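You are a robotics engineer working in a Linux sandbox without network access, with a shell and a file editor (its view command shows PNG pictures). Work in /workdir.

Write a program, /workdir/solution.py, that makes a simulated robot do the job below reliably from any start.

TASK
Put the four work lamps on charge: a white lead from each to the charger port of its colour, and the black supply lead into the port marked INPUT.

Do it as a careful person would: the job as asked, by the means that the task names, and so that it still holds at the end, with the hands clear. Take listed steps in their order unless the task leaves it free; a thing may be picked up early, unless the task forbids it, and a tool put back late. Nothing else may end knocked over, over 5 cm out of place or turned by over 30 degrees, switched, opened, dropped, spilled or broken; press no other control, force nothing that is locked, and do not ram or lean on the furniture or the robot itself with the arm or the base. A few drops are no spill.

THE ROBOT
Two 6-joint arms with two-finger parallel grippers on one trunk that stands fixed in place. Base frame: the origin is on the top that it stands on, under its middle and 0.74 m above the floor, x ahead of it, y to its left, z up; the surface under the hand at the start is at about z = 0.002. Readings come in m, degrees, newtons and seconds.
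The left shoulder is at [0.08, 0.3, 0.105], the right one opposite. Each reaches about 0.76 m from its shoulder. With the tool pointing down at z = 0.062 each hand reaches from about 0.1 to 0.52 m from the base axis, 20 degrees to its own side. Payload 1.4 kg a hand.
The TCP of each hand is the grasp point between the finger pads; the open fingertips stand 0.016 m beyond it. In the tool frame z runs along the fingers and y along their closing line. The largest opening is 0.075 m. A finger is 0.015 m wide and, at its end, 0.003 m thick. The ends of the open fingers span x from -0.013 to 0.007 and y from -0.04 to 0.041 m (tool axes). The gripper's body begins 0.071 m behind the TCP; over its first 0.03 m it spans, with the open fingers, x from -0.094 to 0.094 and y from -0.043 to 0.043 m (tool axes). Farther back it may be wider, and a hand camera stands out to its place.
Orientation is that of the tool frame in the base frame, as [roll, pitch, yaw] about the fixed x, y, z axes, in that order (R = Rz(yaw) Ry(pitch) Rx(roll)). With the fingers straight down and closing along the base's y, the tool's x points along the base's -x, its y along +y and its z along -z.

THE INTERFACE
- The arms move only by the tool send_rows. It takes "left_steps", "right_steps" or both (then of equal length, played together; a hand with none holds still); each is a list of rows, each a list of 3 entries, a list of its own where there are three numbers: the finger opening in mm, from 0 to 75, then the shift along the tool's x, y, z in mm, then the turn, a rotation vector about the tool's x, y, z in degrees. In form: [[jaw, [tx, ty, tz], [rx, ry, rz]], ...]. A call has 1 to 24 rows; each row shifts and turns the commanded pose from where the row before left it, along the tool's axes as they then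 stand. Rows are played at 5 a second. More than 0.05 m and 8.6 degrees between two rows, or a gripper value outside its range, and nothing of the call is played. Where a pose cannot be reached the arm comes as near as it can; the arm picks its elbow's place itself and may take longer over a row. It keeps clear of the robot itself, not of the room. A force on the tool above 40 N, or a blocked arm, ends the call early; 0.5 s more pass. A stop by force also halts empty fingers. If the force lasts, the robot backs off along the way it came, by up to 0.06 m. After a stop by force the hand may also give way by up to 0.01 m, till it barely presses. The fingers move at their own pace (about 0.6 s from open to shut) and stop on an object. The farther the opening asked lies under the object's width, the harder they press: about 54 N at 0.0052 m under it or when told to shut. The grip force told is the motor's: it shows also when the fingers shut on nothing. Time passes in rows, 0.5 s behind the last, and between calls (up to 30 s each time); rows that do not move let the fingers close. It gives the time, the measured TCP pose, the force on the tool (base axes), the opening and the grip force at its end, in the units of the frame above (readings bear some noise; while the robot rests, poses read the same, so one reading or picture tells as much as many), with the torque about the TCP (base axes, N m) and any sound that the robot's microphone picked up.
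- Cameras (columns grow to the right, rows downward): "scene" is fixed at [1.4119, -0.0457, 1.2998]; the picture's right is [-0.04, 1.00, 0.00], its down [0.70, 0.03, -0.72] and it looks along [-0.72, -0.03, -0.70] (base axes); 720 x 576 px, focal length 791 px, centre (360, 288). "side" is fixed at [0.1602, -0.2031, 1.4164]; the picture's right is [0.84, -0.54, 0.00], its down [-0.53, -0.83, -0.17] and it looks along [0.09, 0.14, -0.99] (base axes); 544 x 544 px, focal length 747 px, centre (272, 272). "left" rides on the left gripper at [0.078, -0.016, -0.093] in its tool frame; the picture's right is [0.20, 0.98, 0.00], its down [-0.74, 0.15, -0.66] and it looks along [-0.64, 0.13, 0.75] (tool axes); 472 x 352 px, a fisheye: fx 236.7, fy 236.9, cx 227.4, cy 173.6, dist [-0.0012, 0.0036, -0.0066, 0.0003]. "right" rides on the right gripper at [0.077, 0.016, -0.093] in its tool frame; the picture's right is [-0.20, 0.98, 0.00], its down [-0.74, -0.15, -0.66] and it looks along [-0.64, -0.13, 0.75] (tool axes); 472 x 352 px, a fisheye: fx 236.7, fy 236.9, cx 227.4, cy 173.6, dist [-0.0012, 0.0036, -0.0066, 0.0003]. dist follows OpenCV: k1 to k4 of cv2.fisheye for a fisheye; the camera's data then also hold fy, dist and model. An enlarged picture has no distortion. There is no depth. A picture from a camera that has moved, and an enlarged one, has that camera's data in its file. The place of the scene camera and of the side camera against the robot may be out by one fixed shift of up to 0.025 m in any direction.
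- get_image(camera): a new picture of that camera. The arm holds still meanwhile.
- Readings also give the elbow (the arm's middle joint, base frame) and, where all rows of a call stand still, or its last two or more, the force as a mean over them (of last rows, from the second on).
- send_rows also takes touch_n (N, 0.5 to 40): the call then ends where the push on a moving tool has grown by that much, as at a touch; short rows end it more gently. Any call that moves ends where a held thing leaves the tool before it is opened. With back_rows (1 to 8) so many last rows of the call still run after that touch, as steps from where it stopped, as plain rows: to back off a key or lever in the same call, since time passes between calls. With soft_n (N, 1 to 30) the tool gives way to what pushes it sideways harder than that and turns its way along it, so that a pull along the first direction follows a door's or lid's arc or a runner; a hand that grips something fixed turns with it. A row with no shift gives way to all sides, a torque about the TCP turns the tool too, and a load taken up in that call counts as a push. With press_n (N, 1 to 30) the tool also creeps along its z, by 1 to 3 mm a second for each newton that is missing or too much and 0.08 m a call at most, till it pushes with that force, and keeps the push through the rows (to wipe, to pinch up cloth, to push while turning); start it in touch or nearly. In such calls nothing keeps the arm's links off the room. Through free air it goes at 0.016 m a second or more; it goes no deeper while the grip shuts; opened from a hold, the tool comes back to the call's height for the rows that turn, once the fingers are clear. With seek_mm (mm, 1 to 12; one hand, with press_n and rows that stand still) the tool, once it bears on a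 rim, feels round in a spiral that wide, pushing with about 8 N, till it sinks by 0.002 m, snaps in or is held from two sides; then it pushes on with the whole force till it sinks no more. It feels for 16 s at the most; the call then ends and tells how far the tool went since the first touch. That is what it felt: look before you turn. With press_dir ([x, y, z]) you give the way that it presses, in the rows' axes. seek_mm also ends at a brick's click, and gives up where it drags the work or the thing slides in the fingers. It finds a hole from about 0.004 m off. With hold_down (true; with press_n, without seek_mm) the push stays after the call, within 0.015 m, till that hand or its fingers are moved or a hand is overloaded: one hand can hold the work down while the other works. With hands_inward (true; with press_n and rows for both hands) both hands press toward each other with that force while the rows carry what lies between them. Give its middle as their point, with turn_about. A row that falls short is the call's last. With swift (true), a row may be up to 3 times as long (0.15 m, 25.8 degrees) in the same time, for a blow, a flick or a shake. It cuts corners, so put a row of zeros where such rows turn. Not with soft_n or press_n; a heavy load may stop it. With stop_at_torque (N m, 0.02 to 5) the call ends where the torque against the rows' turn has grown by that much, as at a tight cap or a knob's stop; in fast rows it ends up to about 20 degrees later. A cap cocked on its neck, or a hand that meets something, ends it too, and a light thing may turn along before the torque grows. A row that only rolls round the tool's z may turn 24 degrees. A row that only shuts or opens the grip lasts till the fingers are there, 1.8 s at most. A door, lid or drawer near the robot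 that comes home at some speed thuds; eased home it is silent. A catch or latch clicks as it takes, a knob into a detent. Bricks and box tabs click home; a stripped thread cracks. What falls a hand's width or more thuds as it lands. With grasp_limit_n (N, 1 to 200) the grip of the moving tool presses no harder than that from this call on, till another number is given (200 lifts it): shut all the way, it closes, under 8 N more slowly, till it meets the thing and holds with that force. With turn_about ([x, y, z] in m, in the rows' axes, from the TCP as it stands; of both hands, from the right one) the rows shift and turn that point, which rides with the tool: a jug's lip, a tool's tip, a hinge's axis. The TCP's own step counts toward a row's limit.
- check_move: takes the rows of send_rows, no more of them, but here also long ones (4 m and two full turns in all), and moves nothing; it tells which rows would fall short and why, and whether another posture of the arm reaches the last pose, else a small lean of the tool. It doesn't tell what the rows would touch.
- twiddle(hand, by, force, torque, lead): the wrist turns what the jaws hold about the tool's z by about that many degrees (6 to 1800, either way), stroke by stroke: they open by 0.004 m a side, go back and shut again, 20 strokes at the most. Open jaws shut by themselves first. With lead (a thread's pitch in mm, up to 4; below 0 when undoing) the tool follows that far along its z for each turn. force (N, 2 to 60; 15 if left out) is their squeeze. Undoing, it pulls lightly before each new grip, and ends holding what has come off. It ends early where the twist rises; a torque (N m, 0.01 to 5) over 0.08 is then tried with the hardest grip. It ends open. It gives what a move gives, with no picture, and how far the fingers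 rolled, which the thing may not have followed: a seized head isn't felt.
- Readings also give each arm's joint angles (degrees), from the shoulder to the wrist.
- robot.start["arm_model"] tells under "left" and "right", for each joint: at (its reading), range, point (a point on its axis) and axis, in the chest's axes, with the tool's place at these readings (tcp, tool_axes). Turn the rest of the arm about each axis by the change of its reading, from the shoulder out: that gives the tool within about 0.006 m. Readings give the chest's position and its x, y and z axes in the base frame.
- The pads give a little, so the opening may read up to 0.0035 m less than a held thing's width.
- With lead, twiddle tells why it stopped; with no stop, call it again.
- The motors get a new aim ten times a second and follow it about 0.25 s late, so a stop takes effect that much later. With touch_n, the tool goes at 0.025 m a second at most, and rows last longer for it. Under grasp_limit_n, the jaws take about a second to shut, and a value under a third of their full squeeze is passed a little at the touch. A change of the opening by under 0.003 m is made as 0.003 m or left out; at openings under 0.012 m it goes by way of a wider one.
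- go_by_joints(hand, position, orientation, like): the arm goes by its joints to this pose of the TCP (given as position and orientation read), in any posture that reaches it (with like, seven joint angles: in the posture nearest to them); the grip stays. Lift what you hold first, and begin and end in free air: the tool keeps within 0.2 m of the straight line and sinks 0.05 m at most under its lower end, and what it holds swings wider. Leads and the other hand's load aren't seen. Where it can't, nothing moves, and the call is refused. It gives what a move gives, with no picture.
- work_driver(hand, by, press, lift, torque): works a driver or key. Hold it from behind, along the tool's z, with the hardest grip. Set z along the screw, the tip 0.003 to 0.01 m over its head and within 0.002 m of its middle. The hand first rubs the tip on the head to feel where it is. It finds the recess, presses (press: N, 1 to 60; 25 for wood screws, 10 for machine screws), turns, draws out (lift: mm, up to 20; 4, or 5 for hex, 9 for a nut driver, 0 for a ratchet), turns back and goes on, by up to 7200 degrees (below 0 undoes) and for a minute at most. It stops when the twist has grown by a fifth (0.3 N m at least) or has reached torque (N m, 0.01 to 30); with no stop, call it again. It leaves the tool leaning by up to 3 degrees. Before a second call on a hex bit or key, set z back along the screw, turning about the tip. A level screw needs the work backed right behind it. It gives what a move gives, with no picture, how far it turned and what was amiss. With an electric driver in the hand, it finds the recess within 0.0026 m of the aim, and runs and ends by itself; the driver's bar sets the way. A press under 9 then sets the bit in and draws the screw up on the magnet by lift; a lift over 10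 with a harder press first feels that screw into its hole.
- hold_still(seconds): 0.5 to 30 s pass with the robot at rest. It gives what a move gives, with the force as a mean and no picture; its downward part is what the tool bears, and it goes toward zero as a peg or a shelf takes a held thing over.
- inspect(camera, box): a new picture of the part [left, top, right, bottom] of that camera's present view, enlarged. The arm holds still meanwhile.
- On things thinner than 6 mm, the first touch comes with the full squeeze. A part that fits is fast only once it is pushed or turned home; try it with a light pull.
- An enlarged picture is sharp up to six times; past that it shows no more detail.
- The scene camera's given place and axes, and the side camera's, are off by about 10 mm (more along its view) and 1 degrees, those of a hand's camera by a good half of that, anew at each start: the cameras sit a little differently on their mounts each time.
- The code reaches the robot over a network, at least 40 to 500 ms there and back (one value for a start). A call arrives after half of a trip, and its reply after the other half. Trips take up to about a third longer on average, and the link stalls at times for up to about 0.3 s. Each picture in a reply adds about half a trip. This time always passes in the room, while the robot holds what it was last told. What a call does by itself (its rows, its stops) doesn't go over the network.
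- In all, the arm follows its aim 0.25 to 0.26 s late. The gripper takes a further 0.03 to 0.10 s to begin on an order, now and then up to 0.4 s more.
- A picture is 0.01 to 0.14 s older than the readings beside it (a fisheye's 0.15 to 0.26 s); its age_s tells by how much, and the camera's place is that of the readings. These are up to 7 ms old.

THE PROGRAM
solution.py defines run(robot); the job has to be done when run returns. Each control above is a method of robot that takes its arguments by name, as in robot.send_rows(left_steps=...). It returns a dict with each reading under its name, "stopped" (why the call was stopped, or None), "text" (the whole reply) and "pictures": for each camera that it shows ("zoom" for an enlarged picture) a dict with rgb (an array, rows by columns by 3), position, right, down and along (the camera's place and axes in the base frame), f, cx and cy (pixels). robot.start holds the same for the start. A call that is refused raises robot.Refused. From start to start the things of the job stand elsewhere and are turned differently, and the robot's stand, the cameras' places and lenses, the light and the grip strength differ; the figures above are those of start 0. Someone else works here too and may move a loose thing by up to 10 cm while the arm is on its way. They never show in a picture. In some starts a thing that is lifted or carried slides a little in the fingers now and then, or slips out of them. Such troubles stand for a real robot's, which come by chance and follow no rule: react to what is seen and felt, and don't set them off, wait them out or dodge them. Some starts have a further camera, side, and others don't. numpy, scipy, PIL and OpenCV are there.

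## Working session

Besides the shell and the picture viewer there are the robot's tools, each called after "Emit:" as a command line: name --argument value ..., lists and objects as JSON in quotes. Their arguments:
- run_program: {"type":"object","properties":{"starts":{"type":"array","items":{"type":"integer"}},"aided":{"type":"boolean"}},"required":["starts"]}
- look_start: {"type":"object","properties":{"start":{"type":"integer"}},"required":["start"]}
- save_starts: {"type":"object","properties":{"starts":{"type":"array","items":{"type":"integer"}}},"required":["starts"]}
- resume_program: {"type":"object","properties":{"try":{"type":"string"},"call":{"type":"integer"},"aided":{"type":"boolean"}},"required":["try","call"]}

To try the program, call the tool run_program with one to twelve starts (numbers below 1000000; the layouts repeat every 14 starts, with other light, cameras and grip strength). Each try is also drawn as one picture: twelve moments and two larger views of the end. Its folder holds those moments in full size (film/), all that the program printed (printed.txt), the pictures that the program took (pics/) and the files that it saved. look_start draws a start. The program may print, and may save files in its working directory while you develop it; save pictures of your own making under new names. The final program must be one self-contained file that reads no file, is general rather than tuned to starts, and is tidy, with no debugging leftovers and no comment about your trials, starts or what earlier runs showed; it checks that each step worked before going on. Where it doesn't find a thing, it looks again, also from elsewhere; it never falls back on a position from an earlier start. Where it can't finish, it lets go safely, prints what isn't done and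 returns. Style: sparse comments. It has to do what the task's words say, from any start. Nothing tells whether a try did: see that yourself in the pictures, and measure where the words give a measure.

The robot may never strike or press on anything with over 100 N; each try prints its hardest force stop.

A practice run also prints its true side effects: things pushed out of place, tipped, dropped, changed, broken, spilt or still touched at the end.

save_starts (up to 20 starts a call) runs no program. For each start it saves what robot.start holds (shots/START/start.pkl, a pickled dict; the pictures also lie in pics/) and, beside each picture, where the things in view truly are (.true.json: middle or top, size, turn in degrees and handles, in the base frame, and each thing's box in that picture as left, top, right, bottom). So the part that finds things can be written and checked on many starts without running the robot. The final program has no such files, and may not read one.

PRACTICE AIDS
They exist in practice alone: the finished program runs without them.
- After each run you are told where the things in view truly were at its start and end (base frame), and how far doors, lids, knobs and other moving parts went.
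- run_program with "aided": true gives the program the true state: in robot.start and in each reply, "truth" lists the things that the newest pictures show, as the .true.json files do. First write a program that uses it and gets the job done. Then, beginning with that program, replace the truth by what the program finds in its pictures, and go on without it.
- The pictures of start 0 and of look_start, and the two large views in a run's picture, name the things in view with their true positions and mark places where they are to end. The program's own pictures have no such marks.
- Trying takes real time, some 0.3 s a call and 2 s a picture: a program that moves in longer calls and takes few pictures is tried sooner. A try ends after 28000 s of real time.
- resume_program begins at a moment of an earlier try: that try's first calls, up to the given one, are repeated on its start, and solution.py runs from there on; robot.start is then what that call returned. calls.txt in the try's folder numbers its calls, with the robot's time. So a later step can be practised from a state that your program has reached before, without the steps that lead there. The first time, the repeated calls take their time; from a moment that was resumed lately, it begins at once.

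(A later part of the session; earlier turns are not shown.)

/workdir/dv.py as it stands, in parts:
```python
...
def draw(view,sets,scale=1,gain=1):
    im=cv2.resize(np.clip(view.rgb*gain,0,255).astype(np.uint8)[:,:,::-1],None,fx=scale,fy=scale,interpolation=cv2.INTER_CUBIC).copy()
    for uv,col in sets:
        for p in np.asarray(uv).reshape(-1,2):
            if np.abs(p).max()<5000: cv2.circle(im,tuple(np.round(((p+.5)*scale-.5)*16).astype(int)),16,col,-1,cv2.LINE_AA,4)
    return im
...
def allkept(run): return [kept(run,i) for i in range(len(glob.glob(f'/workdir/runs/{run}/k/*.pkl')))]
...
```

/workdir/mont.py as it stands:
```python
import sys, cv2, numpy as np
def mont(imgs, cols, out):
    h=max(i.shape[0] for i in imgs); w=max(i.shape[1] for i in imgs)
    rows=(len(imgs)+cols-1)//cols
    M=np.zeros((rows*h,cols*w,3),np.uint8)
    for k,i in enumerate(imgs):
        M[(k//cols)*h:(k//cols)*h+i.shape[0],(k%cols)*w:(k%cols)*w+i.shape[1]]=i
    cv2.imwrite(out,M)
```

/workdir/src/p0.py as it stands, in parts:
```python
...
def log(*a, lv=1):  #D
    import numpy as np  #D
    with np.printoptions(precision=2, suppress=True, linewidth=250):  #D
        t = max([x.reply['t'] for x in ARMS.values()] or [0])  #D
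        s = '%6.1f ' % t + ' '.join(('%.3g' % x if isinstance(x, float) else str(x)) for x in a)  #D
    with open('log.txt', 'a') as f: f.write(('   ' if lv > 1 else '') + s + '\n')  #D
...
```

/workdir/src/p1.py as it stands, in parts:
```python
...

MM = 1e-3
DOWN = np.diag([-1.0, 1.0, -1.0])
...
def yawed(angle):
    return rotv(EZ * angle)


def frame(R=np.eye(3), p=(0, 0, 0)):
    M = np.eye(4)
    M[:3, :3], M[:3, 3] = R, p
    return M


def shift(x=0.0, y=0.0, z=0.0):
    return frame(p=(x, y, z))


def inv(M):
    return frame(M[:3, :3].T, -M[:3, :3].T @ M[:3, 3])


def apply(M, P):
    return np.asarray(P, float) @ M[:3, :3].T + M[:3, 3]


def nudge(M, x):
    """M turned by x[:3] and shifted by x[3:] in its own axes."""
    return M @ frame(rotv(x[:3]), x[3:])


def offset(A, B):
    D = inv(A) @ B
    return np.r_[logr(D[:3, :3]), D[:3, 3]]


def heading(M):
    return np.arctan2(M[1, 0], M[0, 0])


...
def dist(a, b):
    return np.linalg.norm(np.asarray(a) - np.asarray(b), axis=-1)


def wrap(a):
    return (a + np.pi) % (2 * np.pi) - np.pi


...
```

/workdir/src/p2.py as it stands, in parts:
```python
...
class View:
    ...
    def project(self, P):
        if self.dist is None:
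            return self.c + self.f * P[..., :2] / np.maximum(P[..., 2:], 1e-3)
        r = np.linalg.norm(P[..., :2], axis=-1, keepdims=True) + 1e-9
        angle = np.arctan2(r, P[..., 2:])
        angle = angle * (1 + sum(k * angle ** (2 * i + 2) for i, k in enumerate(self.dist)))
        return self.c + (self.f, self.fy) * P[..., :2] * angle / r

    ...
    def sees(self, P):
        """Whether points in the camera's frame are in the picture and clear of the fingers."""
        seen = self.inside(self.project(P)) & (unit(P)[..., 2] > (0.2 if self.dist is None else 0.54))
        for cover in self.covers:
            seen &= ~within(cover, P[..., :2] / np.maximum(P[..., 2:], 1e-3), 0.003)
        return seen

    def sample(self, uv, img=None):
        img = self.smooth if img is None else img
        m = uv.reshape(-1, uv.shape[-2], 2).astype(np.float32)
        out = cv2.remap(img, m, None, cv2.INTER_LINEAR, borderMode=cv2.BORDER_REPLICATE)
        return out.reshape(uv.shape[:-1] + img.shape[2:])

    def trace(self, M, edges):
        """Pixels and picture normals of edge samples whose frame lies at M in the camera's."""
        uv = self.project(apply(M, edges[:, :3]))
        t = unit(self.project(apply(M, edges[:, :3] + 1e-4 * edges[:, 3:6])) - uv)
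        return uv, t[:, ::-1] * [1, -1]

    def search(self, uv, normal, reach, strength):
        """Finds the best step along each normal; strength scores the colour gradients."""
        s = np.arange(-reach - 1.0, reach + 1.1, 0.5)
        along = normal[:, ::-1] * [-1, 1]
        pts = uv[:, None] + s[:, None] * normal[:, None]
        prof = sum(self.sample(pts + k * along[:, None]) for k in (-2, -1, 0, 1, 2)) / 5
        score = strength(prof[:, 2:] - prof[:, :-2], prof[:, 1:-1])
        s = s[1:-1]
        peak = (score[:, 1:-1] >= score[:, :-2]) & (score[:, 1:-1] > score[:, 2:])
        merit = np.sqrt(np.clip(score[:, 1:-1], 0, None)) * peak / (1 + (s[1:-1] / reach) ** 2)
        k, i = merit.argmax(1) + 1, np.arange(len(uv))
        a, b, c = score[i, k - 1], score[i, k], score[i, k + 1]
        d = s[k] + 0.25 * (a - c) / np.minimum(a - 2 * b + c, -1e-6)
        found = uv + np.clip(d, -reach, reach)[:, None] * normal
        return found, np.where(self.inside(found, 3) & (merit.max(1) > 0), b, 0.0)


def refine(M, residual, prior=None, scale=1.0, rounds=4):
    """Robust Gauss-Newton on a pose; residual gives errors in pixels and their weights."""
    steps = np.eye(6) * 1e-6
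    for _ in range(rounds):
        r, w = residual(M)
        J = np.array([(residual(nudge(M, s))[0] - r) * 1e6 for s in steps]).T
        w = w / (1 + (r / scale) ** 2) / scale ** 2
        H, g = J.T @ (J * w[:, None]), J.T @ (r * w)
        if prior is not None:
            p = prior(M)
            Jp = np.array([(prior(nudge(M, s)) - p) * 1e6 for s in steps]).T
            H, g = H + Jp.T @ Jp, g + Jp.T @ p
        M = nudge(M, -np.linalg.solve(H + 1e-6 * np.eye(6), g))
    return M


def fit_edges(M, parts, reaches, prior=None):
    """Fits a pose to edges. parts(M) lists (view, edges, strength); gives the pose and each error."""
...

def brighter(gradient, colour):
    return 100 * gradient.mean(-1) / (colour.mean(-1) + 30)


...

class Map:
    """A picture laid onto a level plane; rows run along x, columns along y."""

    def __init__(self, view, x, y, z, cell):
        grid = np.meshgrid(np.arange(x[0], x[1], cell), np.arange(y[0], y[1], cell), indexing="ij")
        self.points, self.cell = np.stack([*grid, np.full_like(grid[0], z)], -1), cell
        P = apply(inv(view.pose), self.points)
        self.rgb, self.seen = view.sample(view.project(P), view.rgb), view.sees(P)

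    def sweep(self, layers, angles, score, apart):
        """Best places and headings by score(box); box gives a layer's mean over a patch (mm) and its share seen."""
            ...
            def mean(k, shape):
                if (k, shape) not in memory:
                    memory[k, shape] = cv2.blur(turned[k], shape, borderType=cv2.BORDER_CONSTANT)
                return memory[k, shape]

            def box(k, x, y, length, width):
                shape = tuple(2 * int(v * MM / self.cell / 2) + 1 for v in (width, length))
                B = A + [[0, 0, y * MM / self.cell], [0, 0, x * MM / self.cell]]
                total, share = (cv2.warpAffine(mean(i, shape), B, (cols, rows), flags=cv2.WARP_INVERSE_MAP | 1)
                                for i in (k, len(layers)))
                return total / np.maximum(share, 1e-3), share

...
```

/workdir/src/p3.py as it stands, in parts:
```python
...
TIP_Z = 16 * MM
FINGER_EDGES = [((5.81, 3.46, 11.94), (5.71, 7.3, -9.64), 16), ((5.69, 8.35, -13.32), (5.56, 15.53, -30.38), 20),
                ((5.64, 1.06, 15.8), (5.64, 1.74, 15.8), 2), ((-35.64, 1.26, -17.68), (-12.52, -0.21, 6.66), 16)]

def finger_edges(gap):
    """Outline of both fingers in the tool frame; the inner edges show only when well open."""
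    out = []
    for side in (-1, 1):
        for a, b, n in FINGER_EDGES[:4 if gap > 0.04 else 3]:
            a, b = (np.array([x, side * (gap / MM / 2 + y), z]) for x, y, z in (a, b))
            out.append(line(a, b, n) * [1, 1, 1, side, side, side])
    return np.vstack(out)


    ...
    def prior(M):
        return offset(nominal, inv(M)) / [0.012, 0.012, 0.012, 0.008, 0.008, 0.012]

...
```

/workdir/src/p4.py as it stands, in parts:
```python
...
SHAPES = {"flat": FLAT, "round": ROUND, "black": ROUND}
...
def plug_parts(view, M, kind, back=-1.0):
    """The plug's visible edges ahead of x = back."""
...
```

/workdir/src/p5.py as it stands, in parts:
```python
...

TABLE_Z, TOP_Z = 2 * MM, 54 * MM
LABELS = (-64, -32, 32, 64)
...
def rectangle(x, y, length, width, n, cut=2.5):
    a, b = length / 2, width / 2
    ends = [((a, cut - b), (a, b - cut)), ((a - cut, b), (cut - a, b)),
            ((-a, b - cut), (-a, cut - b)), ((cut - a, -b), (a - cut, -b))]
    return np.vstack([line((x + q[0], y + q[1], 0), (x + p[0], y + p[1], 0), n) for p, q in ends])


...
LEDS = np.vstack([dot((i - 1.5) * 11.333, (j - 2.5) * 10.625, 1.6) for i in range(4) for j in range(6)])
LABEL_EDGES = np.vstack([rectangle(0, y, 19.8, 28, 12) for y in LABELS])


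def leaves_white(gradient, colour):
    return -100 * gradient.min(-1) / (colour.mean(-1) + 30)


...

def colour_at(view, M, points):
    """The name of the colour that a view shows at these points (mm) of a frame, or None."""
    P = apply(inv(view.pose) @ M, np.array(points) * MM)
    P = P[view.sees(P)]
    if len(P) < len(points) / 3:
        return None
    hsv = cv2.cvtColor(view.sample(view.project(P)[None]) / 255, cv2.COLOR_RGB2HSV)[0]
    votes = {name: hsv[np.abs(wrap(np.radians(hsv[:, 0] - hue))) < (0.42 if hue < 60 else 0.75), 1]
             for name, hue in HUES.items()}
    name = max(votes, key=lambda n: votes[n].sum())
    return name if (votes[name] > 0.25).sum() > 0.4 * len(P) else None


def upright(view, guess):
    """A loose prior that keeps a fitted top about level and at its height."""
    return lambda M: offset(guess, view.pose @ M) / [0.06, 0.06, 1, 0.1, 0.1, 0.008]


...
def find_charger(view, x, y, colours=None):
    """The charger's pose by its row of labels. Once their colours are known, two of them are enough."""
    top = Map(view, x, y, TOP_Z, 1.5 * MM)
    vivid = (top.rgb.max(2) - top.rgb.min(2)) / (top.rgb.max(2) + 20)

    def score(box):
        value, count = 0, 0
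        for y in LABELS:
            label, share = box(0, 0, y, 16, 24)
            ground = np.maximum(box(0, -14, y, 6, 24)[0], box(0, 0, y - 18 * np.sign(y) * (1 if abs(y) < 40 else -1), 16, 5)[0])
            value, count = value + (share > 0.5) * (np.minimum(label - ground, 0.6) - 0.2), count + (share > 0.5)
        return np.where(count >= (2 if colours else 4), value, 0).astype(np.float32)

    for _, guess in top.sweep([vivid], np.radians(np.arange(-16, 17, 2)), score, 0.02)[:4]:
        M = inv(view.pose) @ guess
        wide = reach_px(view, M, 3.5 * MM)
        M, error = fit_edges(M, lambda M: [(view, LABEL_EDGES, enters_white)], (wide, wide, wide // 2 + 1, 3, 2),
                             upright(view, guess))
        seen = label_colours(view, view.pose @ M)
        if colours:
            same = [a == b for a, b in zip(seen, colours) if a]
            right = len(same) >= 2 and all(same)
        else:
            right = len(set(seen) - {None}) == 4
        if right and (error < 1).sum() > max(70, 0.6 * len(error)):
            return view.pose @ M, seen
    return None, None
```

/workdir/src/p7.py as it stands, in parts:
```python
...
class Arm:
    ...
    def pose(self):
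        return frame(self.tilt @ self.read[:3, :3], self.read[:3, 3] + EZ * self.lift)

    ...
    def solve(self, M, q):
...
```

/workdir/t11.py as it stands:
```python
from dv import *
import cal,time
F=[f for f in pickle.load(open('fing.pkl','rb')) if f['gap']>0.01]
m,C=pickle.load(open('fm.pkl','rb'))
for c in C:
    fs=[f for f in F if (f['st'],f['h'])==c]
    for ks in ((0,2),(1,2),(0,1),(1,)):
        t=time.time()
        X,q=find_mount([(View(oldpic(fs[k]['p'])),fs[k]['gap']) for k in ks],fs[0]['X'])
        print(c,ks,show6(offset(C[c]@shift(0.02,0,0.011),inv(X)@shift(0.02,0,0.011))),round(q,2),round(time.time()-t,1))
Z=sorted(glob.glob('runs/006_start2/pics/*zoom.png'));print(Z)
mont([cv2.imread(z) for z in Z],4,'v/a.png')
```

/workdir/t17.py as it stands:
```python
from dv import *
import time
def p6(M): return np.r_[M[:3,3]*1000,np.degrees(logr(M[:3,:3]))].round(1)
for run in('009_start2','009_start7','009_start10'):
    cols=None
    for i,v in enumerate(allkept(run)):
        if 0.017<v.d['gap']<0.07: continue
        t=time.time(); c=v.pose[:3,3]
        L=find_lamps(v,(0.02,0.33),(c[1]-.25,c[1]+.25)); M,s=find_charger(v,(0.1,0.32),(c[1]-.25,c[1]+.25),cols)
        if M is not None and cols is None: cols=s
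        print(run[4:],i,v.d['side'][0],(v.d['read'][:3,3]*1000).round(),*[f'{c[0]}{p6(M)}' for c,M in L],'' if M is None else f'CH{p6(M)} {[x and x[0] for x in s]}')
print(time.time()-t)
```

```bash
cd /workdir; python - <<'E'
s=open('src/p2.py').read()
s=s.replace("score = strength(prof[:, 2:] - prof[:, :-2], prof[:, 1:-1])","score = strength(prof[:, 2:] - prof[:, :-2]) * 100 / (prof.mean((1, 2))[:, None] + 30)")
a=s.index('def brighter'); b=s.index('class Map')
s=s[:a]+'''def brighter(gradient):
    return gradient.mean(-1)


def differs(gradient):
    grey = gradient.mean(-1)
    return np.sqrt(grey ** 2 + 2 * ((gradient - grey[..., None]) ** 2).sum(-1))


'''+s[b:]
open('src/p2.py','w').write(s)
s=open('src/p5.py').read()
a=s.index('def leaves_white'); b=s.index('def colour_at')
s=s[:a]+'''def leaves_white(gradient):
    return -gradient.min(-1)


def enters_white(gradient):
    return gradient.max(-1)


def leaves_yellow(gradient):
    return gradient[..., 2] - gradient[..., :2].mean(-1)


'''+s[b:]
open('src/p5.py','w').write(s)
E
python t10.py | tail -14; python t17.py | sed 's/  */ /g' | grep -E "start10|start2 (8|9|18|19|20)"
```

```text
3 0.11744916826913927
[[  5.86   3.13  14.  ]
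 [  5.75   7.71 -11.81]
 [  5.58  16.22 -32.  ]
 [-10.36  -0.39   8.98]
 [-38.04   1.35 -20.  ]
 [  5.67   1.4   15.8 ]]
(3, 'left') [ 0.27  0.03 -0.17] [ 0.72  1.63 -1.24]
(3, 'right') [ 0.08 -0.4   0.14] [-6.89  3.18  8.15]
(11, 'left') [-0.46  0.49  0.02] [ 0.13 -0.58  8.77]
(11, 'right') [-0.03  0.05 -0.17] [6.44 3.59 3.84]
(12, 'left') [ 0.39 -0.07  0.72] [-0.15  4.89  8.01]
(12, 'right') [-0.35 -0.07  0.2 ] [-0.26  0.84 -3.01]
[((5.85, 3.5, 11.94), (5.75, 7.34, -9.75)), ((5.73, 8.39, -13.43), (5.6, 15.54, -30.38)), ((5.67, 1.06, 15.8), (5.67, 1.74, 15.8)), ((-35.83, 1.21, -17.68), (-12.57, -0.25, 6.66))]
start2 8 l [277. 94. 47.] g[213.5 107.9 56.2 0.7 1.1 -4.6] 
start2 9 l [273. -52. 42.] CH[ 204.5 -108.3 58.7 0.3 1.1 -3.8] [None, 'g', 'y', 'b']
start2 18 r [ 273. -180. 45.] y[ 206.5 -247.8 55.5 0.7 1.8 -2.7] CH[ 206.7 -114.3 57.2 0.7 1.5 -0.2] ['r', 'g', 'y', None]
start2 19 r [ 276. -114. 48.] y[ 206.3 -247.9 55.4 0.7 1.9 -2.8] CH[ 206.5 -114.6 57. 0.9 1.6 -0.2] ['r', 'g', 'y', 'b']
start2 20 r [ 274. -259. 45.] y[ 207. -248. 55.4 0.6 1.3 -2.7] 
start10 2 l [330. 30. 121.] 
start10 3 l [209. 31. 160.] g[206.4 84.4 57.4 -0.6 0.1 -11.3] CH[ 202.3 -115.4 54.5 0.6 4.6 -2.6] ['r', 'g', 'y', 'b']
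start10 4 l [209. 31. 160.] g[205.9 84.4 59.7 -0.6 1.8 -11.4] CH[ 202.3 -115.7 54.1 0.2 8.5 -3. ] ['r', 'g', 'y', 'b']
start10 5 l [210. 218. 165.] b[196. 202. 54.5 0.2 -0.5 -16.1] g[197.6 90. 52.8 1.3 -0. -10.7] 
start10 6 l [210. 218. 165.] b[195.6 202.4 56.4 0.2 0.1 -16.1] g[197.2 91.1 54.8 1.7 0.8 -10.8] 
start10 7 l [332. 221. 119.] 
start10 8 l [275. 95. 45.] g[202.2 88.2 53.8 0.7 -0.4 -11.1] 
start10 9 l [274. -50. 42.] g[208.9 86.2 56.9 0.6 -0. -11. ] CH[ 204. -113.5 55.9 -0.2 1.4 -2.8] [None, 'g', 'y', 'b']
start10 12 r [ 328. -382. 120.] 
start10 13 r [ 212. -379. 161.] y[ 206.3 -264.2 57.2 0.8 1.2 -0.1] r[ 207.8 -375. 54.5 1.5 0.8 9.4] 
start10 14 r [ 212. -379. 161.] y[ 206.7 -263.5 57. 1. 1.8 0.1] r[ 207.6 -374.4 55.6 2. 1.5 9.6] 
start10 15 r [ 212. -180. 159.] r[ 213.5 -376.7 53.1 1. 1.3 9.7] y[ 211.7 -266.5 54.1 0.6 2.5 0.3] CH[ 199.3 -115. 54.9 0.7 7.7 2.8] ['r', 'g', 'y', 'b']
start10 16 r [ 212. -180. 159.] y[ 211.4 -265.1 56.8 -0.7 5.2 -0.1] r[ 213.5 -374.9 54.2 1.4 1.6 9.5] g[183.8 71.1 61. -0.1 1.9 -5.6] CH[ 200. -114.2 53.9 1.1 12.5 3.1] ['r', 'g', 'y', 'b']
start10 17 r [ 330. -180. 122.] 
start10 18 r [ 276. -183. 46.] y[ 215.9 -270.4 55.2 0.3 2.1 0.3] CH[ 202.8 -119. 57.2 1.1 3.6 2.9] ['r', 'g', 'y', 'b']
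start10 19 r [ 273. -115. 45.] y[ 219.5 -270.5 55.2 0.1 2.2 0.1] CH[ 206.7 -119.5 56.8 0.8 5.3 2.8] ['r', 'g', 'y', 'b']
start10 20 r [ 277. -258. 46.] y[ 212.7 -270. 55.3 0.9 1.5 0.5] 
```

```bash
cd /workdir; python - <<'E'
s=open('src/p2.py').read()
a=s.index('def refine'); b=s.index('def brighter')
s=s[:a]+'''def fit_edges(M, parts, reaches, prior, bleed=0.5):
    """Fits a pose in the camera's frame to edges; gives the pose and each sample's error in pixels.

    parts(M) lists (view, edges, strength). Blur shifts edges, so each part may swell by about bleed pixels."""
    steps = np.eye(6) * 1e-6
    for reach in reaches:
        hits = []
        for view, edges, strength in parts(M):
            edges = edges[view.sees(apply(M, edges[:, :3]))]
            if len(edges):
                uv, normal = view.trace(M, edges)
                hits.append((view, edges[:, :3], normal, *view.search(uv, normal, reach, strength)))
        if not hits:
            return M, np.full(1, np.inf)
        trust = np.clip(np.concatenate([hit[4] for hit in hits]) / 3 - 0.3, 0, 1)
        member = np.repeat(np.eye(len(hits)), [len(hit[1]) for hit in hits], 0)
        scale, swell = max(0.5, reach / 5), np.zeros(len(hits))

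        def errors(M):
            pixels = [((view.project(apply(M, P)) - found) * normal).sum(1) for view, P, normal, found, _ in hits]
            return np.concatenate([np.concatenate(pixels) + member @ swell, prior(M), swell / bleed])

        for _ in range(4):
            r = errors(M)
            J = np.array([(errors(nudge(M, step)) - r) * 1e6 for step in steps]).T
            pad = np.zeros((len(r) - len(trust) - len(hits), len(hits)))
            J = np.hstack([J, np.vstack([member, pad, np.eye(len(hits)) / bleed])])
            w = np.ones(len(r))
            w[:len(trust)] = trust / (scale ** 2 + r[:len(trust)] ** 2)
            x = -np.linalg.solve(J.T @ (J * w[:, None]), J.T @ (r * w))
            M, swell = nudge(M, x[:6]), swell + x[6:]
    return M, np.where(trust > 0.2, np.abs(errors(M)[:len(trust)]), np.inf)


'''+s[b:]
open('src/p2.py','w').write(s)
s=open('src/p5.py').read()
s=s.replace("LABEL_EDGES = np.vstack([rectangle(0, y, 19.8, 28, 12) for y in LABELS])","LABEL_EDGES = [rectangle(0, y, 19.8, 28, 16).reshape(2, 2, 16, 6)[:, k].reshape(-1, 6) for y in LABELS for k in (0, 1)]")
s=s.replace("lambda M: [(view, LABEL_EDGES, enters_white)], (wide, wide, wide // 2 + 1, 3, 2),\n                             upright(view, guess))","lambda M: [(view, edges, enters_white) for edges in LABEL_EDGES],\n                             (wide, wide, wide // 2 + 1, 3, 2), upright(view, guess), 1.0)")
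s=s.replace("max(70, 0.6 * len(error))","max(90, 0.6 * len(error))")
open('src/p5.py','w').write(s)
s=open('src/p3.py').read()
a=s.index('FINGER_EDGES = '); b=s.index('\n\n\ndef finger_edges')
s=s[:a]+'''FINGER_EDGES = [((5.85, 3.5, 11.94), (5.75, 7.34, -9.75), 16), ((5.73, 8.39, -13.43), (5.6, 15.54, -30.38), 20),
                ((5.67, 1.06, 15.8), (5.67, 1.74, 15.8), 2), ((-35.83, 1.21, -17.68), (-12.57, -0.25, 6.66), 16)]'''+s[b:]
open('src/p3.py','w').write(s)
E
python t17.py | sed 's/  */ /g' | grep -E "start10 (3|9|15|18|19|20)|start[27] (8|9|18|19|20)"; python t11.py | head -24 | cut -c1-100; mkdir -p old; mv t[0-9].py old/
```

```text
start2 8 l [277. 94. 47.] g[213.5 107.8 56.4 0.7 0.9 -4.7] 
start2 9 l [273. -52. 42.] CH[ 204.5 -108.4 57.8 1.4 0.3 -3.8] [None, 'g', 'y', 'b']
start2 18 r [ 273. -180. 45.] y[ 206.5 -247.9 55.4 0.7 1.8 -2.7] CH[ 206.7 -114.3 57.1 0.8 1.4 -0.2] ['r', 'g', 'y', None]
start2 19 r [ 276. -114. 48.] y[ 206.3 -247.9 55.5 0.7 1.9 -2.8] CH[ 206.5 -114.6 57. 0.8 1.6 -0.2] ['r', 'g', 'y', 'b']
start2 20 r [ 274. -259. 45.] y[ 207. -247.9 55.7 0.6 0.9 -2.7] 
start7 8 l [276. 94. 48.] b[198.4 118. 55.3 -0.3 0.1 4.2] 
start7 9 l [274. -50. 41.] CH[ 206.3 -116.9 57.6 0.6 0.4 -0.2] [None, 'g', 'y', 'b']
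start7 18 r [ 274. -181. 44.] y[ 189.8 -258.9 53.6 -1.5 -1.1 0.1] CH[ 204.6 -116.1 50.7 -1.4 -1.1 2.2] ['r', 'g', 'y', 'b']
start7 19 r [ 274. -115. 46.] y[ 192. -257.3 54.3 -1. -1.2 0. ] CH[ 206.9 -114.8 52.4 -0.8 -1.3 2.2] ['r', 'g', 'y', 'b']
start7 20 r [ 273. -260. 45.] y[ 186.5 -261. 52.4 -2. -0.9 0.2] 
start10 3 l [209. 31. 160.] g[206.8 84.7 56.4 -0.5 0.2 -11.3] CH[ 202.4 -115.7 54. 0. -0.3 -2.8] ['r', 'g', 'y', 'b']
start10 9 l [274. -50. 42.] g[208.9 85.9 57. 0.6 -0. -11. ] CH[ 203.9 -113.5 56.1 -0. -0.4 -2.8] [None, 'g', 'y', 'b']
start10 15 r [ 212. -180. 159.] r[ 213.6 -376.8 53. 1. 1.3 9.7] y[ 211.6 -266.3 54.4 0.7 2.5 0.4] CH[ 199. -115.1 55.7 0.3 1.9 2.6] ['r', 'g', 'y', 'b']
start10 18 r [ 276. -183. 46.] y[ 215.9 -270.3 55.3 0.3 2.1 0.3] CH[ 202.8 -119. 57.5 1. 1.9 2.8] ['r', 'g', 'y', 'b']
start10 19 r [ 273. -115. 45.] y[ 219.5 -270.5 55.2 0.1 2.3 0.1] CH[ 206.6 -119.5 57. 0.8 2. 2.8] ['r', 'g', 'y', 'b']
start10 20 r [ 277. -258. 46.] y[ 212.7 -270. 55.3 0.9 1.5 0.5] 
(3, 'left') (0, 2) [ 0.    0.06 -0.02  0.11 -0.03 -0.01] 0.98 0.5
(3, 'left') (1, 2) [ 0.01  0.03 -0.01 -0.17  0.03  0.41] 0.98 0.5
(3, 'left') (0, 1) [ 0.   -0.    0.09  0.03  0.08  0.01] 0.98 0.6
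(3, 'left') (1,) [ 0.   -0.06  0.07 -0.2   0.09  0.43] 0.98 0.3
(3, 'right') (0, 2) [-0.    0.03 -0.01  0.05  0.02 -0.08] 0.95 0.5
(3, 'right') (1, 2) [ 0.01  0.07  0.06 -0.08 -0.01  0.18] 0.96 0.5
(3, 'right') (0, 1) [-0.02 -0.04 -0.19  0.02 -0.13 -0.09] 0.95 0.6
(3, 'right') (1,) [-0.   -0.01 -0.07 -0.08 -0.1   0.21] 0.94 0.3
(11, 'left') (0, 2) [ 0.01  0.01 -0.    0.1  -0.03 -0.12] 0.97 0.5
(11, 'left') (1, 2) [ 0.01 -0.   -0.01 -0.17  0.02  0.22] 0.97 0.5
(11, 'left') (0, 1) [-0.02 -0.06  0.14  0.03  0.1  -0.11] 0.95 0.6
(11, 'left') (1,) [ 0.   -0.09  0.11 -0.18  0.1   0.22] 0.96 0.3
(11, 'right') (0, 2) [ 0.03 -0.06 -0.01  0.05  0.01 -0.2 ] 0.97 0.5
(11, 'right') (1, 2) [ 0.01 -0.06  0.   -0.17 -0.04  0.11] 0.95 0.5
(11, 'right') (0, 1) [ 0.01 -0.12 -0.2   0.01 -0.13 -0.18] 0.96 0.6
(11, 'right') (1,) [-0.03 -0.13 -0.2  -0.17 -0.16  0.15] 0.94 0.3
(12, 'left') (0, 2) [-0.02 -0.02  0.02 -0.04  0.01 -0.11] 0.97 0.5
(12, 'left') (1, 2) [-0.   -0.06 -0.    0.03 -0.01 -0.12] 0.98 0.5
(12, 'left') (0, 1) [-0.02 -0.15  0.07 -0.05  0.05  0.02] 0.96 0.6
(12, 'left') (1,) [ 0.01 -0.12  0.07 -0.02  0.04 -0.  ] 0.98 0.3
(12, 'right') (0, 2) [-0.02  0.13  0.02  0.    0.01  0.  ] 0.95 0.5
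(12, 'right') (1, 2) [-0.02  0.05  0.    0.09  0.03 -0.08] 0.98 0.5
(12, 'right') (0, 1) [-0.   -0.04 -0.05 -0.01 -0.05  0.12] 0.96 0.6
(12, 'right') (1,) [-0.04 -0.05 -0.11  0.06 -0.05 -0.06] 0.98 0.3
```

```bash
cd /workdir; cat >> src/p4.py <<'E'
def lying(view, guess, loose=1.0):
    """A prior for a plug on the table."""
    return lambda M: offset(guess, view.pose @ M) / [0.02, 0.02 * loose, 0.3, 0.005, 0.005, 0.002 * loose]


def shade(view, M, points):
    """Log brightness at points (mm) of a frame; nan where hidden."""
    P = apply(inv(view.pose) @ M, np.array(points, float) * MM)
    value = np.log(view.sample(view.project(P).reshape(1, -1, 2))[0].mean(-1) + 12).reshape(P.shape[:-1])
    return np.where(view.sees(P), value, np.nan)


def cable_strength(view, M, x0, x1, z):
    """How clearly a thin bright (+) or dark (-) line leaves the plug's axis between x0 and x1 (mm)."""
    xs, turns = np.linspace(x0, x1, 5), np.radians(np.arange(-24, 25, 6))
    points = [[[(x, (x - x0) * np.tan(t) + y, z) for y in (-5, 0, 5)] for x in xs] for t in turns]
    left, middle, right = np.moveaxis(shade(view, M, points), -1, 0)
    bright = np.nan_to_num(middle - (left + right) / 2, nan=0.0).mean(1)
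    return bright.max(), -bright.min()


def fit_plug(view, guess, kind, loose=1.0):
    """The pose of a lying plug near the guess and the share of its outline that was found."""
    M = inv(view.pose) @ guess
    px = view.f / np.linalg.norm(M[:3, 3]) * MM
    reaches = np.clip(np.round(np.array([3, 2, 1.2, 0.7]) * px), 2, 22)
    M, error = fit_edges(M, lambda M: plug_parts(view, M, kind), reaches, lying(view, guess, loose), 0.3)
    return view.pose @ M, (error < max(0.6, 0.3 * px)).sum() / max(len(error), 30)


def find_plugs(view, x, y, kinds=("flat", "round", "black")):
    """Plugs lying in this part of the table, as (merit, kind, pose), best first."""
    top = Map(view, x, y, 8 * MM, 1.25 * MM)
    grey = np.log(top.rgb.mean(2) + 12)
    vivid = (top.rgb.max(2) - top.rgb.min(2)) / (top.rgb.max(2) + 20)
    found = []
    for kind in kinds:
        half, sign = SHAPES[kind].width / MM / 2, -1 if kind == "black" else 1

        def score(box):
            quarters = [box(0, dx, dy * (half - 2.3), 10, 3) for dx in (-7, 7) for dy in (-1, 1)]
            inner = np.min([value for value, _ in quarters], 0)
            sides = np.sort([box(0, dx, dy * (half + 5), 10, 3)[0] for dx in (-7, 7) for dy in (-1, 1)], 0)[2]
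            ends = np.max([np.minimum(*[box(0, dx, dy * 5.5, 5, 3)[0] for dy in (-1, 1)]) for dx in (-23, 23)], 0)
            clear = (np.min([share for _, share in quarters], 0) > 0.9) & (box(1, 0, 0, 24, 6)[0] < 0.33)
            return np.where(clear, inner - np.maximum(sides, ends) - 0.07, 0).astype(np.float32)

        for contrast, middle in top.sweep([sign * grey, vivid], np.radians(np.arange(0, 180, 10)), score, 0.01)[:8]:
            middle[2, 3] = TABLE_Z + SHAPES[kind].height / 2
            tries = []
            for turn in (0, np.pi):
                M, share = fit_plug(view, middle @ frame(yawed(turn)) @ shift(14 * MM), kind)
                tail = cable_strength(view, M, -33, -47, -1)[sign < 0]
                nose = cable_strength(view, M, 14, 26, -2)[sign < 0]
                tries.append((share + np.clip(2 * (tail - 0.7 * nose), -0.4, 0.4), share, tail, M))
            merit, share, tail, M = max(tries, key=lambda t: t[0])
            if share > 0.45 and tail > 0.06:
                found.append((merit + min(contrast, 0.3), kind, M))
    kept = []
    for item in sorted(found, key=lambda f: -f[0]):
        if all(dist(middle_of(item[2]), middle_of(other[2])) > 0.011 for other in kept):
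            kept.append(item)
    return kept


def middle_of(plug):
    return apply(plug, (-14 * MM, 0, 0))


E
sed -i 's/^TABLE_Z, TOP_Z = 2 \* MM, 54 \* MM$//' src/p5.py; sed -i 's/^MM = 1e-3$/MM = 1e-3\nTABLE_Z, TOP_Z = 2 * MM, 54 * MM/' src/p1.py
cat > t18.py <<'E'
from dv import *
import time
def truth(st):
    out={}
    for f in glob.glob(f'shots/{st%14}/pics/*.true.json'):
        d=json.load(open(f)); d=d if isinstance(d,list) else d.get('things',d)
        for t in d:
            if 'plug' in t['name']: out[tuple(t['middle'])]=t
    return list(out.values())
ims=[]
for st in(2,7,10):
    for i,v in enumerate(allkept(f'009_start{st}')):
        if v.d['box'] is not None: continue
        t=time.time(); c=v.pose[:3,3]
        P=find_plugs(v,(c[0]-.03,0.47),(c[1]-.2,c[1]+.2))
        print(st,i,*[f'{k[0]}{m:.2f}{(middle_of(M)[:2]*1000).round()}{np.degrees(wrap(heading(M)-np.pi)):.0f}' for m,k,M in P],round(time.time()-t,1))
        ims.append(draw(v,[(v.trace(inv(v.pose)@M,e)[0],dict(flat=(0,255,0),round=(0,0,255),black=(0,255,255))[k]) for m,k,M in P for _,e,_ in plug_parts(v,inv(v.pose)@M,k)[1:]])[:260])
mont(ims,4,'v/a.png')
E
python t18.py | sed 's/  */ /g'
```

```text
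2 2 f1.64[354. 44.]-2 r1.53[ 316. -160.]19 r1.33[356. 98.]-2 b1.29[294. -83.]5 r1.27[233. 133.]86 b1.24[ 304. -151.]20 b1.24[402. -82.]-155 r1.18[298. 209.]-4 b1.08[247. 174.]-95 b1.06[417. -14.]132 b0.32[345. -86.]169 3.5
2 3 f1.60[355. 36.]-2 f1.55[174. 15.]-93 f1.51[290. 209.]-19 b1.51[252. 78.]174 f1.48[ 313. -164.]19 r1.43[358. 90.]-2 b1.39[132. 103.]87 b1.38[186. -14.]176 b1.38[135. 158.]-94 b1.38[270. 88.]83 r1.33[ 225. -143.]-94 b1.31[288. -90.]4 r1.21[111. 145.]100 3.2
2 5 f1.57[273. 202.]-16 b1.37[227. 136.]176 f1.33[334. 36.]-4 b1.21[169. 78.]-99 b1.17[160. 107.]86 r1.17[213. 17.]-3 b1.08[169. 39.]-61 f0.85[142. 233.]87 2.5
2 7 f1.63[271. 211.]-15 r1.59[337. 44.]1 r1.59[285. 264.]-14 r1.30[343. 97.]-1 f1.26[311. 15.]-6 f0.97[368. 39.]18 2.0
2 12 f1.66[ 283. -321.]9 r1.57[ 364. -466.]-180 r1.49[ 349. -209.]22 b1.47[ 373. -478.]-180 b1.46[ 245. -479.]1 r1.44[ 292. -375.]10 b1.44[ 294. -478.]1 b1.44[ 260. -478.]1 b1.40[ 332. -478.]-180 r1.40[ 445. -466.]0 r1.38[ 287. -466.]-180 b1.34[ 276. -479.]179 r1.33[ 303. -466.]-180 r1.33[ 329. -466.]-180 1.8
2 13 f1.54[ 280. -322.]9 r1.53[ 154. -248.]89 b1.45[ 140. -478.]0 b1.44[ 217. -478.]-180 b1.44[ 203. -478.]-179 r1.33[ 349. -210.]21 r1.30[ 155. -217.]-91 b1.27[ 365. -478.]0 b1.27[ 392. -478.]0 b1.27[ 415. -478.]-179 b1.20[ 433. -477.]-179 b1.17[ 449. -477.]-179 r1.13[ 151. -280.]81 f0.96[ 206. -410.]-162 f0.54[ 422. -465.]178 2.5
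2 15 f1.61[ 323. -163.]22 b1.55[ 122. -265.]-89 r1.47[ 278. -323.]12 b1.47[ 122. -330.]90 b1.46[ 162. -257.]88 b1.45[ 122. -312.]89 f1.41[ 222. -205.]-178 r1.20[208. 4.]175 r1.00[259. 25.]4 f0.80[ 162. -100.]89 r0.52[273. 26.]6 2.3
2 17 f1.64[ 324. -162.]22 f1.52[ 280. -322.]10 b1.46[428. -53.]-101 b1.45[294. -93.]5 b1.43[422. -19.]130 r1.38[ 343. -212.]22 b1.35[428. -31.]-72 r1.27[313. 27.]-7 b1.17[408. -5.]-45 1.7
7 2 f1.65[272. -61.]-7 f1.51[291. 89.]-6 r1.47[297. 143.]-6 r1.41[278. -5.]-9 b1.41[ 420. -102.]-132 b1.34[431. -84.]-111 b1.19[385. 0.]-173 b1.06[414. -14.]149 b1.00[ 380. -130.]-161 1.8
7 3 f1.59[295. 88.]-5 f1.56[275. -63.]-8 r1.53[173. 0.]89 r1.44[277. -7.]-7 b1.43[128. 193.]-89 r1.41[105. 120.]84 b1.41[158. 127.]-88 b1.34[128. 94.]86 b1.30[ 156. -162.]92 b1.29[129. 156.]-91 f1.27[175. 30.]-92 2.5
7 5 f1.64[293. 85.]-7 f1.37[174. 15.]92 b1.36[157. 146.]-87 b1.36[127. 238.]89 b1.34[158. 124.]92 b1.28[204. 21.]-9 b1.27[185. 35.]117 r1.17[237. 11.]-1 b1.17[157. 38.]90 2.5
7 7 r1.50[295. 142.]-5 f1.34[288. 90.]-6 r1.20[312. 8.]-8 r0.96[330. 6.]-12 b0.79[367. 8.]-10 b0.37[330. 18.]167 1.7
7 12 f1.61[ 337. -354.]17 r1.49[ 393. -269.]4 r1.48[ 368. -216.]-8 r1.47[ 372. -475.]-178 b1.47[ 383. -488.]-178 b1.44[ 245. -493.]-178 b1.43[ 273. -492.]3 b1.43[ 363. -488.]-177 b1.42[ 335. -489.]-178 r1.40[ 318. -477.]-178 b1.39[ 303. -491.]2 r1.37[ 232. -481.]3 r1.27[ 458. -472.]3 2.3
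7 13 b1.54[ 230. -494.]-176 f1.51[ 335. -354.]17 b1.48[ 207. -495.]-178 b1.46[ 117. -499.]-177 b1.43[ 264. -492.]-177 b1.41[ 147. -498.]2 b1.41[ 177. -496.]-178 r1.37[ 154. -485.]2 r1.36[ 202. -180.]-180 b1.33[ 280. -492.]-177 b1.33[ 375. -488.]3 r1.27[ 364. -215.]-10 r1.20[ 321. -356.]22 f0.96[ 454. -473.]-176 2.7
7 15 f1.53[ 391. -204.]-7 f1.51[170. 26.]93 b1.51[ 135. -261.]-89 b1.51[ 137. -317.]92 b1.44[ 200. -225.]-178 f1.42[275. -57.]-3 b1.41[ 136. -295.]-88 b1.41[ 169. -226.]2 r1.39[216. -8.]-176 r1.37[275. -6.]-5 b1.23[ 136. -245.]-100 r1.21[ 214. -211.]-166 2.6
7 17 r1.55[272. -11.]-3 f1.48[ 388. -208.]-8 b1.44[ 311. -142.]2 f1.36[268. -64.]-5 b1.31[423. -34.]130 b1.23[385. -4.]-16 b1.09[426. -76.]81 b1.06[413. -24.]146 b0.97[286. -0.]-5 1.9
10 2 f1.65[425. 34.]23 r1.59[332. 149.]-12 r1.30[410. 88.]-153 b1.25[ 308. -151.]-21 f1.25[321. 95.]-12 b1.13[ 405. -120.]-131 b0.91[ 415. -103.]-113 b0.84[ 352. -151.]-174 1.9
10 3 b1.61[259. 88.]79 b1.55[257. 75.]79 b1.55[133. 91.]88 f1.52[326. 89.]-11 f1.47[428. 26.]22 b1.46[138. 198.]87 r1.37[408. 77.]23 b1.25[190. -20.]174 b1.23[ 308. -161.]-14 r1.20[ 230. -151.]-94 f1.12[235. 210.]-166 2.5
10 5 f1.43[166. 15.]88 r1.40[147. 155.]90 f1.39[306. 93.]-11 b1.35[153. 43.]99 b1.32[130. 254.]88 b1.29[230. 116.]171 b1.19[154. 85.]-93 2.5
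10 7 r1.55[409. 38.]23 r1.41[319. 150.]-10 f1.31[311. 96.]-11 r1.22[388. 89.]24 r1.12[313. 13.]-16 b1.04[415. 55.]-160 b1.00[350. 16.]167 r0.68[417. 169.]-144 2.0
10 12 b1.64[ 365. -474.]-177 b1.63[ 297. -478.]-177 f1.59[ 315. -241.]32 b1.55[ 321. -477.]-177 b1.54[ 343. -475.]-176 b1.48[ 252. -481.]-176 r1.47[ 367. -462.]-176 f1.44[ 353. -341.]-31 b1.43[ 273. -479.]-177 r1.41[ 232. -469.]3 r1.40[ 346. -288.]33 r1.40[ 324. -389.]-32 r1.25[ 346. -463.]3 2.1
10 13 b1.59[ 169. -477.]-177 b1.58[ 195. -476.]-177 b1.58[ 214. -475.]3 f1.58[ 352. -335.]-31 b1.57[ 240. -473.]-177 f1.57[ 316. -236.]31 r1.57[ 324. -382.]-31 b1.57[ 264. -472.]-176 b1.53[ 307. -470.]3 b1.50[ 148. -478.]-176 b1.42[ 123. -480.]3 f1.16[ 151. -218.]-88 f1.09[ 420. -453.]-175 2.5
10 15 b1.54[ 298. -149.]-6 f1.46[ 320. -241.]31 b1.46[ 125. -276.]-87 b1.44[ 128. -326.]92 b1.44[ 126. -300.]94 b1.40[ 129. -353.]92 r1.39[205. 1.]-178 b1.38[ 169. -249.]-89 b1.36[ 124. -241.]-88 f1.22[ 216. -206.]-177 r1.19[ 203. -207.]-162 f1.03[163. 22.]21 r0.84[236. 27.]177 2.7
10 17 b1.70[ 304. -155.]-5 r1.48[ 350. -291.]34 f1.46[ 359. -345.]-32 f1.25[ 320. -246.]33 b1.10[366. -7.]162 b1.07[381. -16.]-42 b1.05[405. -45.]121 r0.87[ 390. -359.]153 2.0
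```

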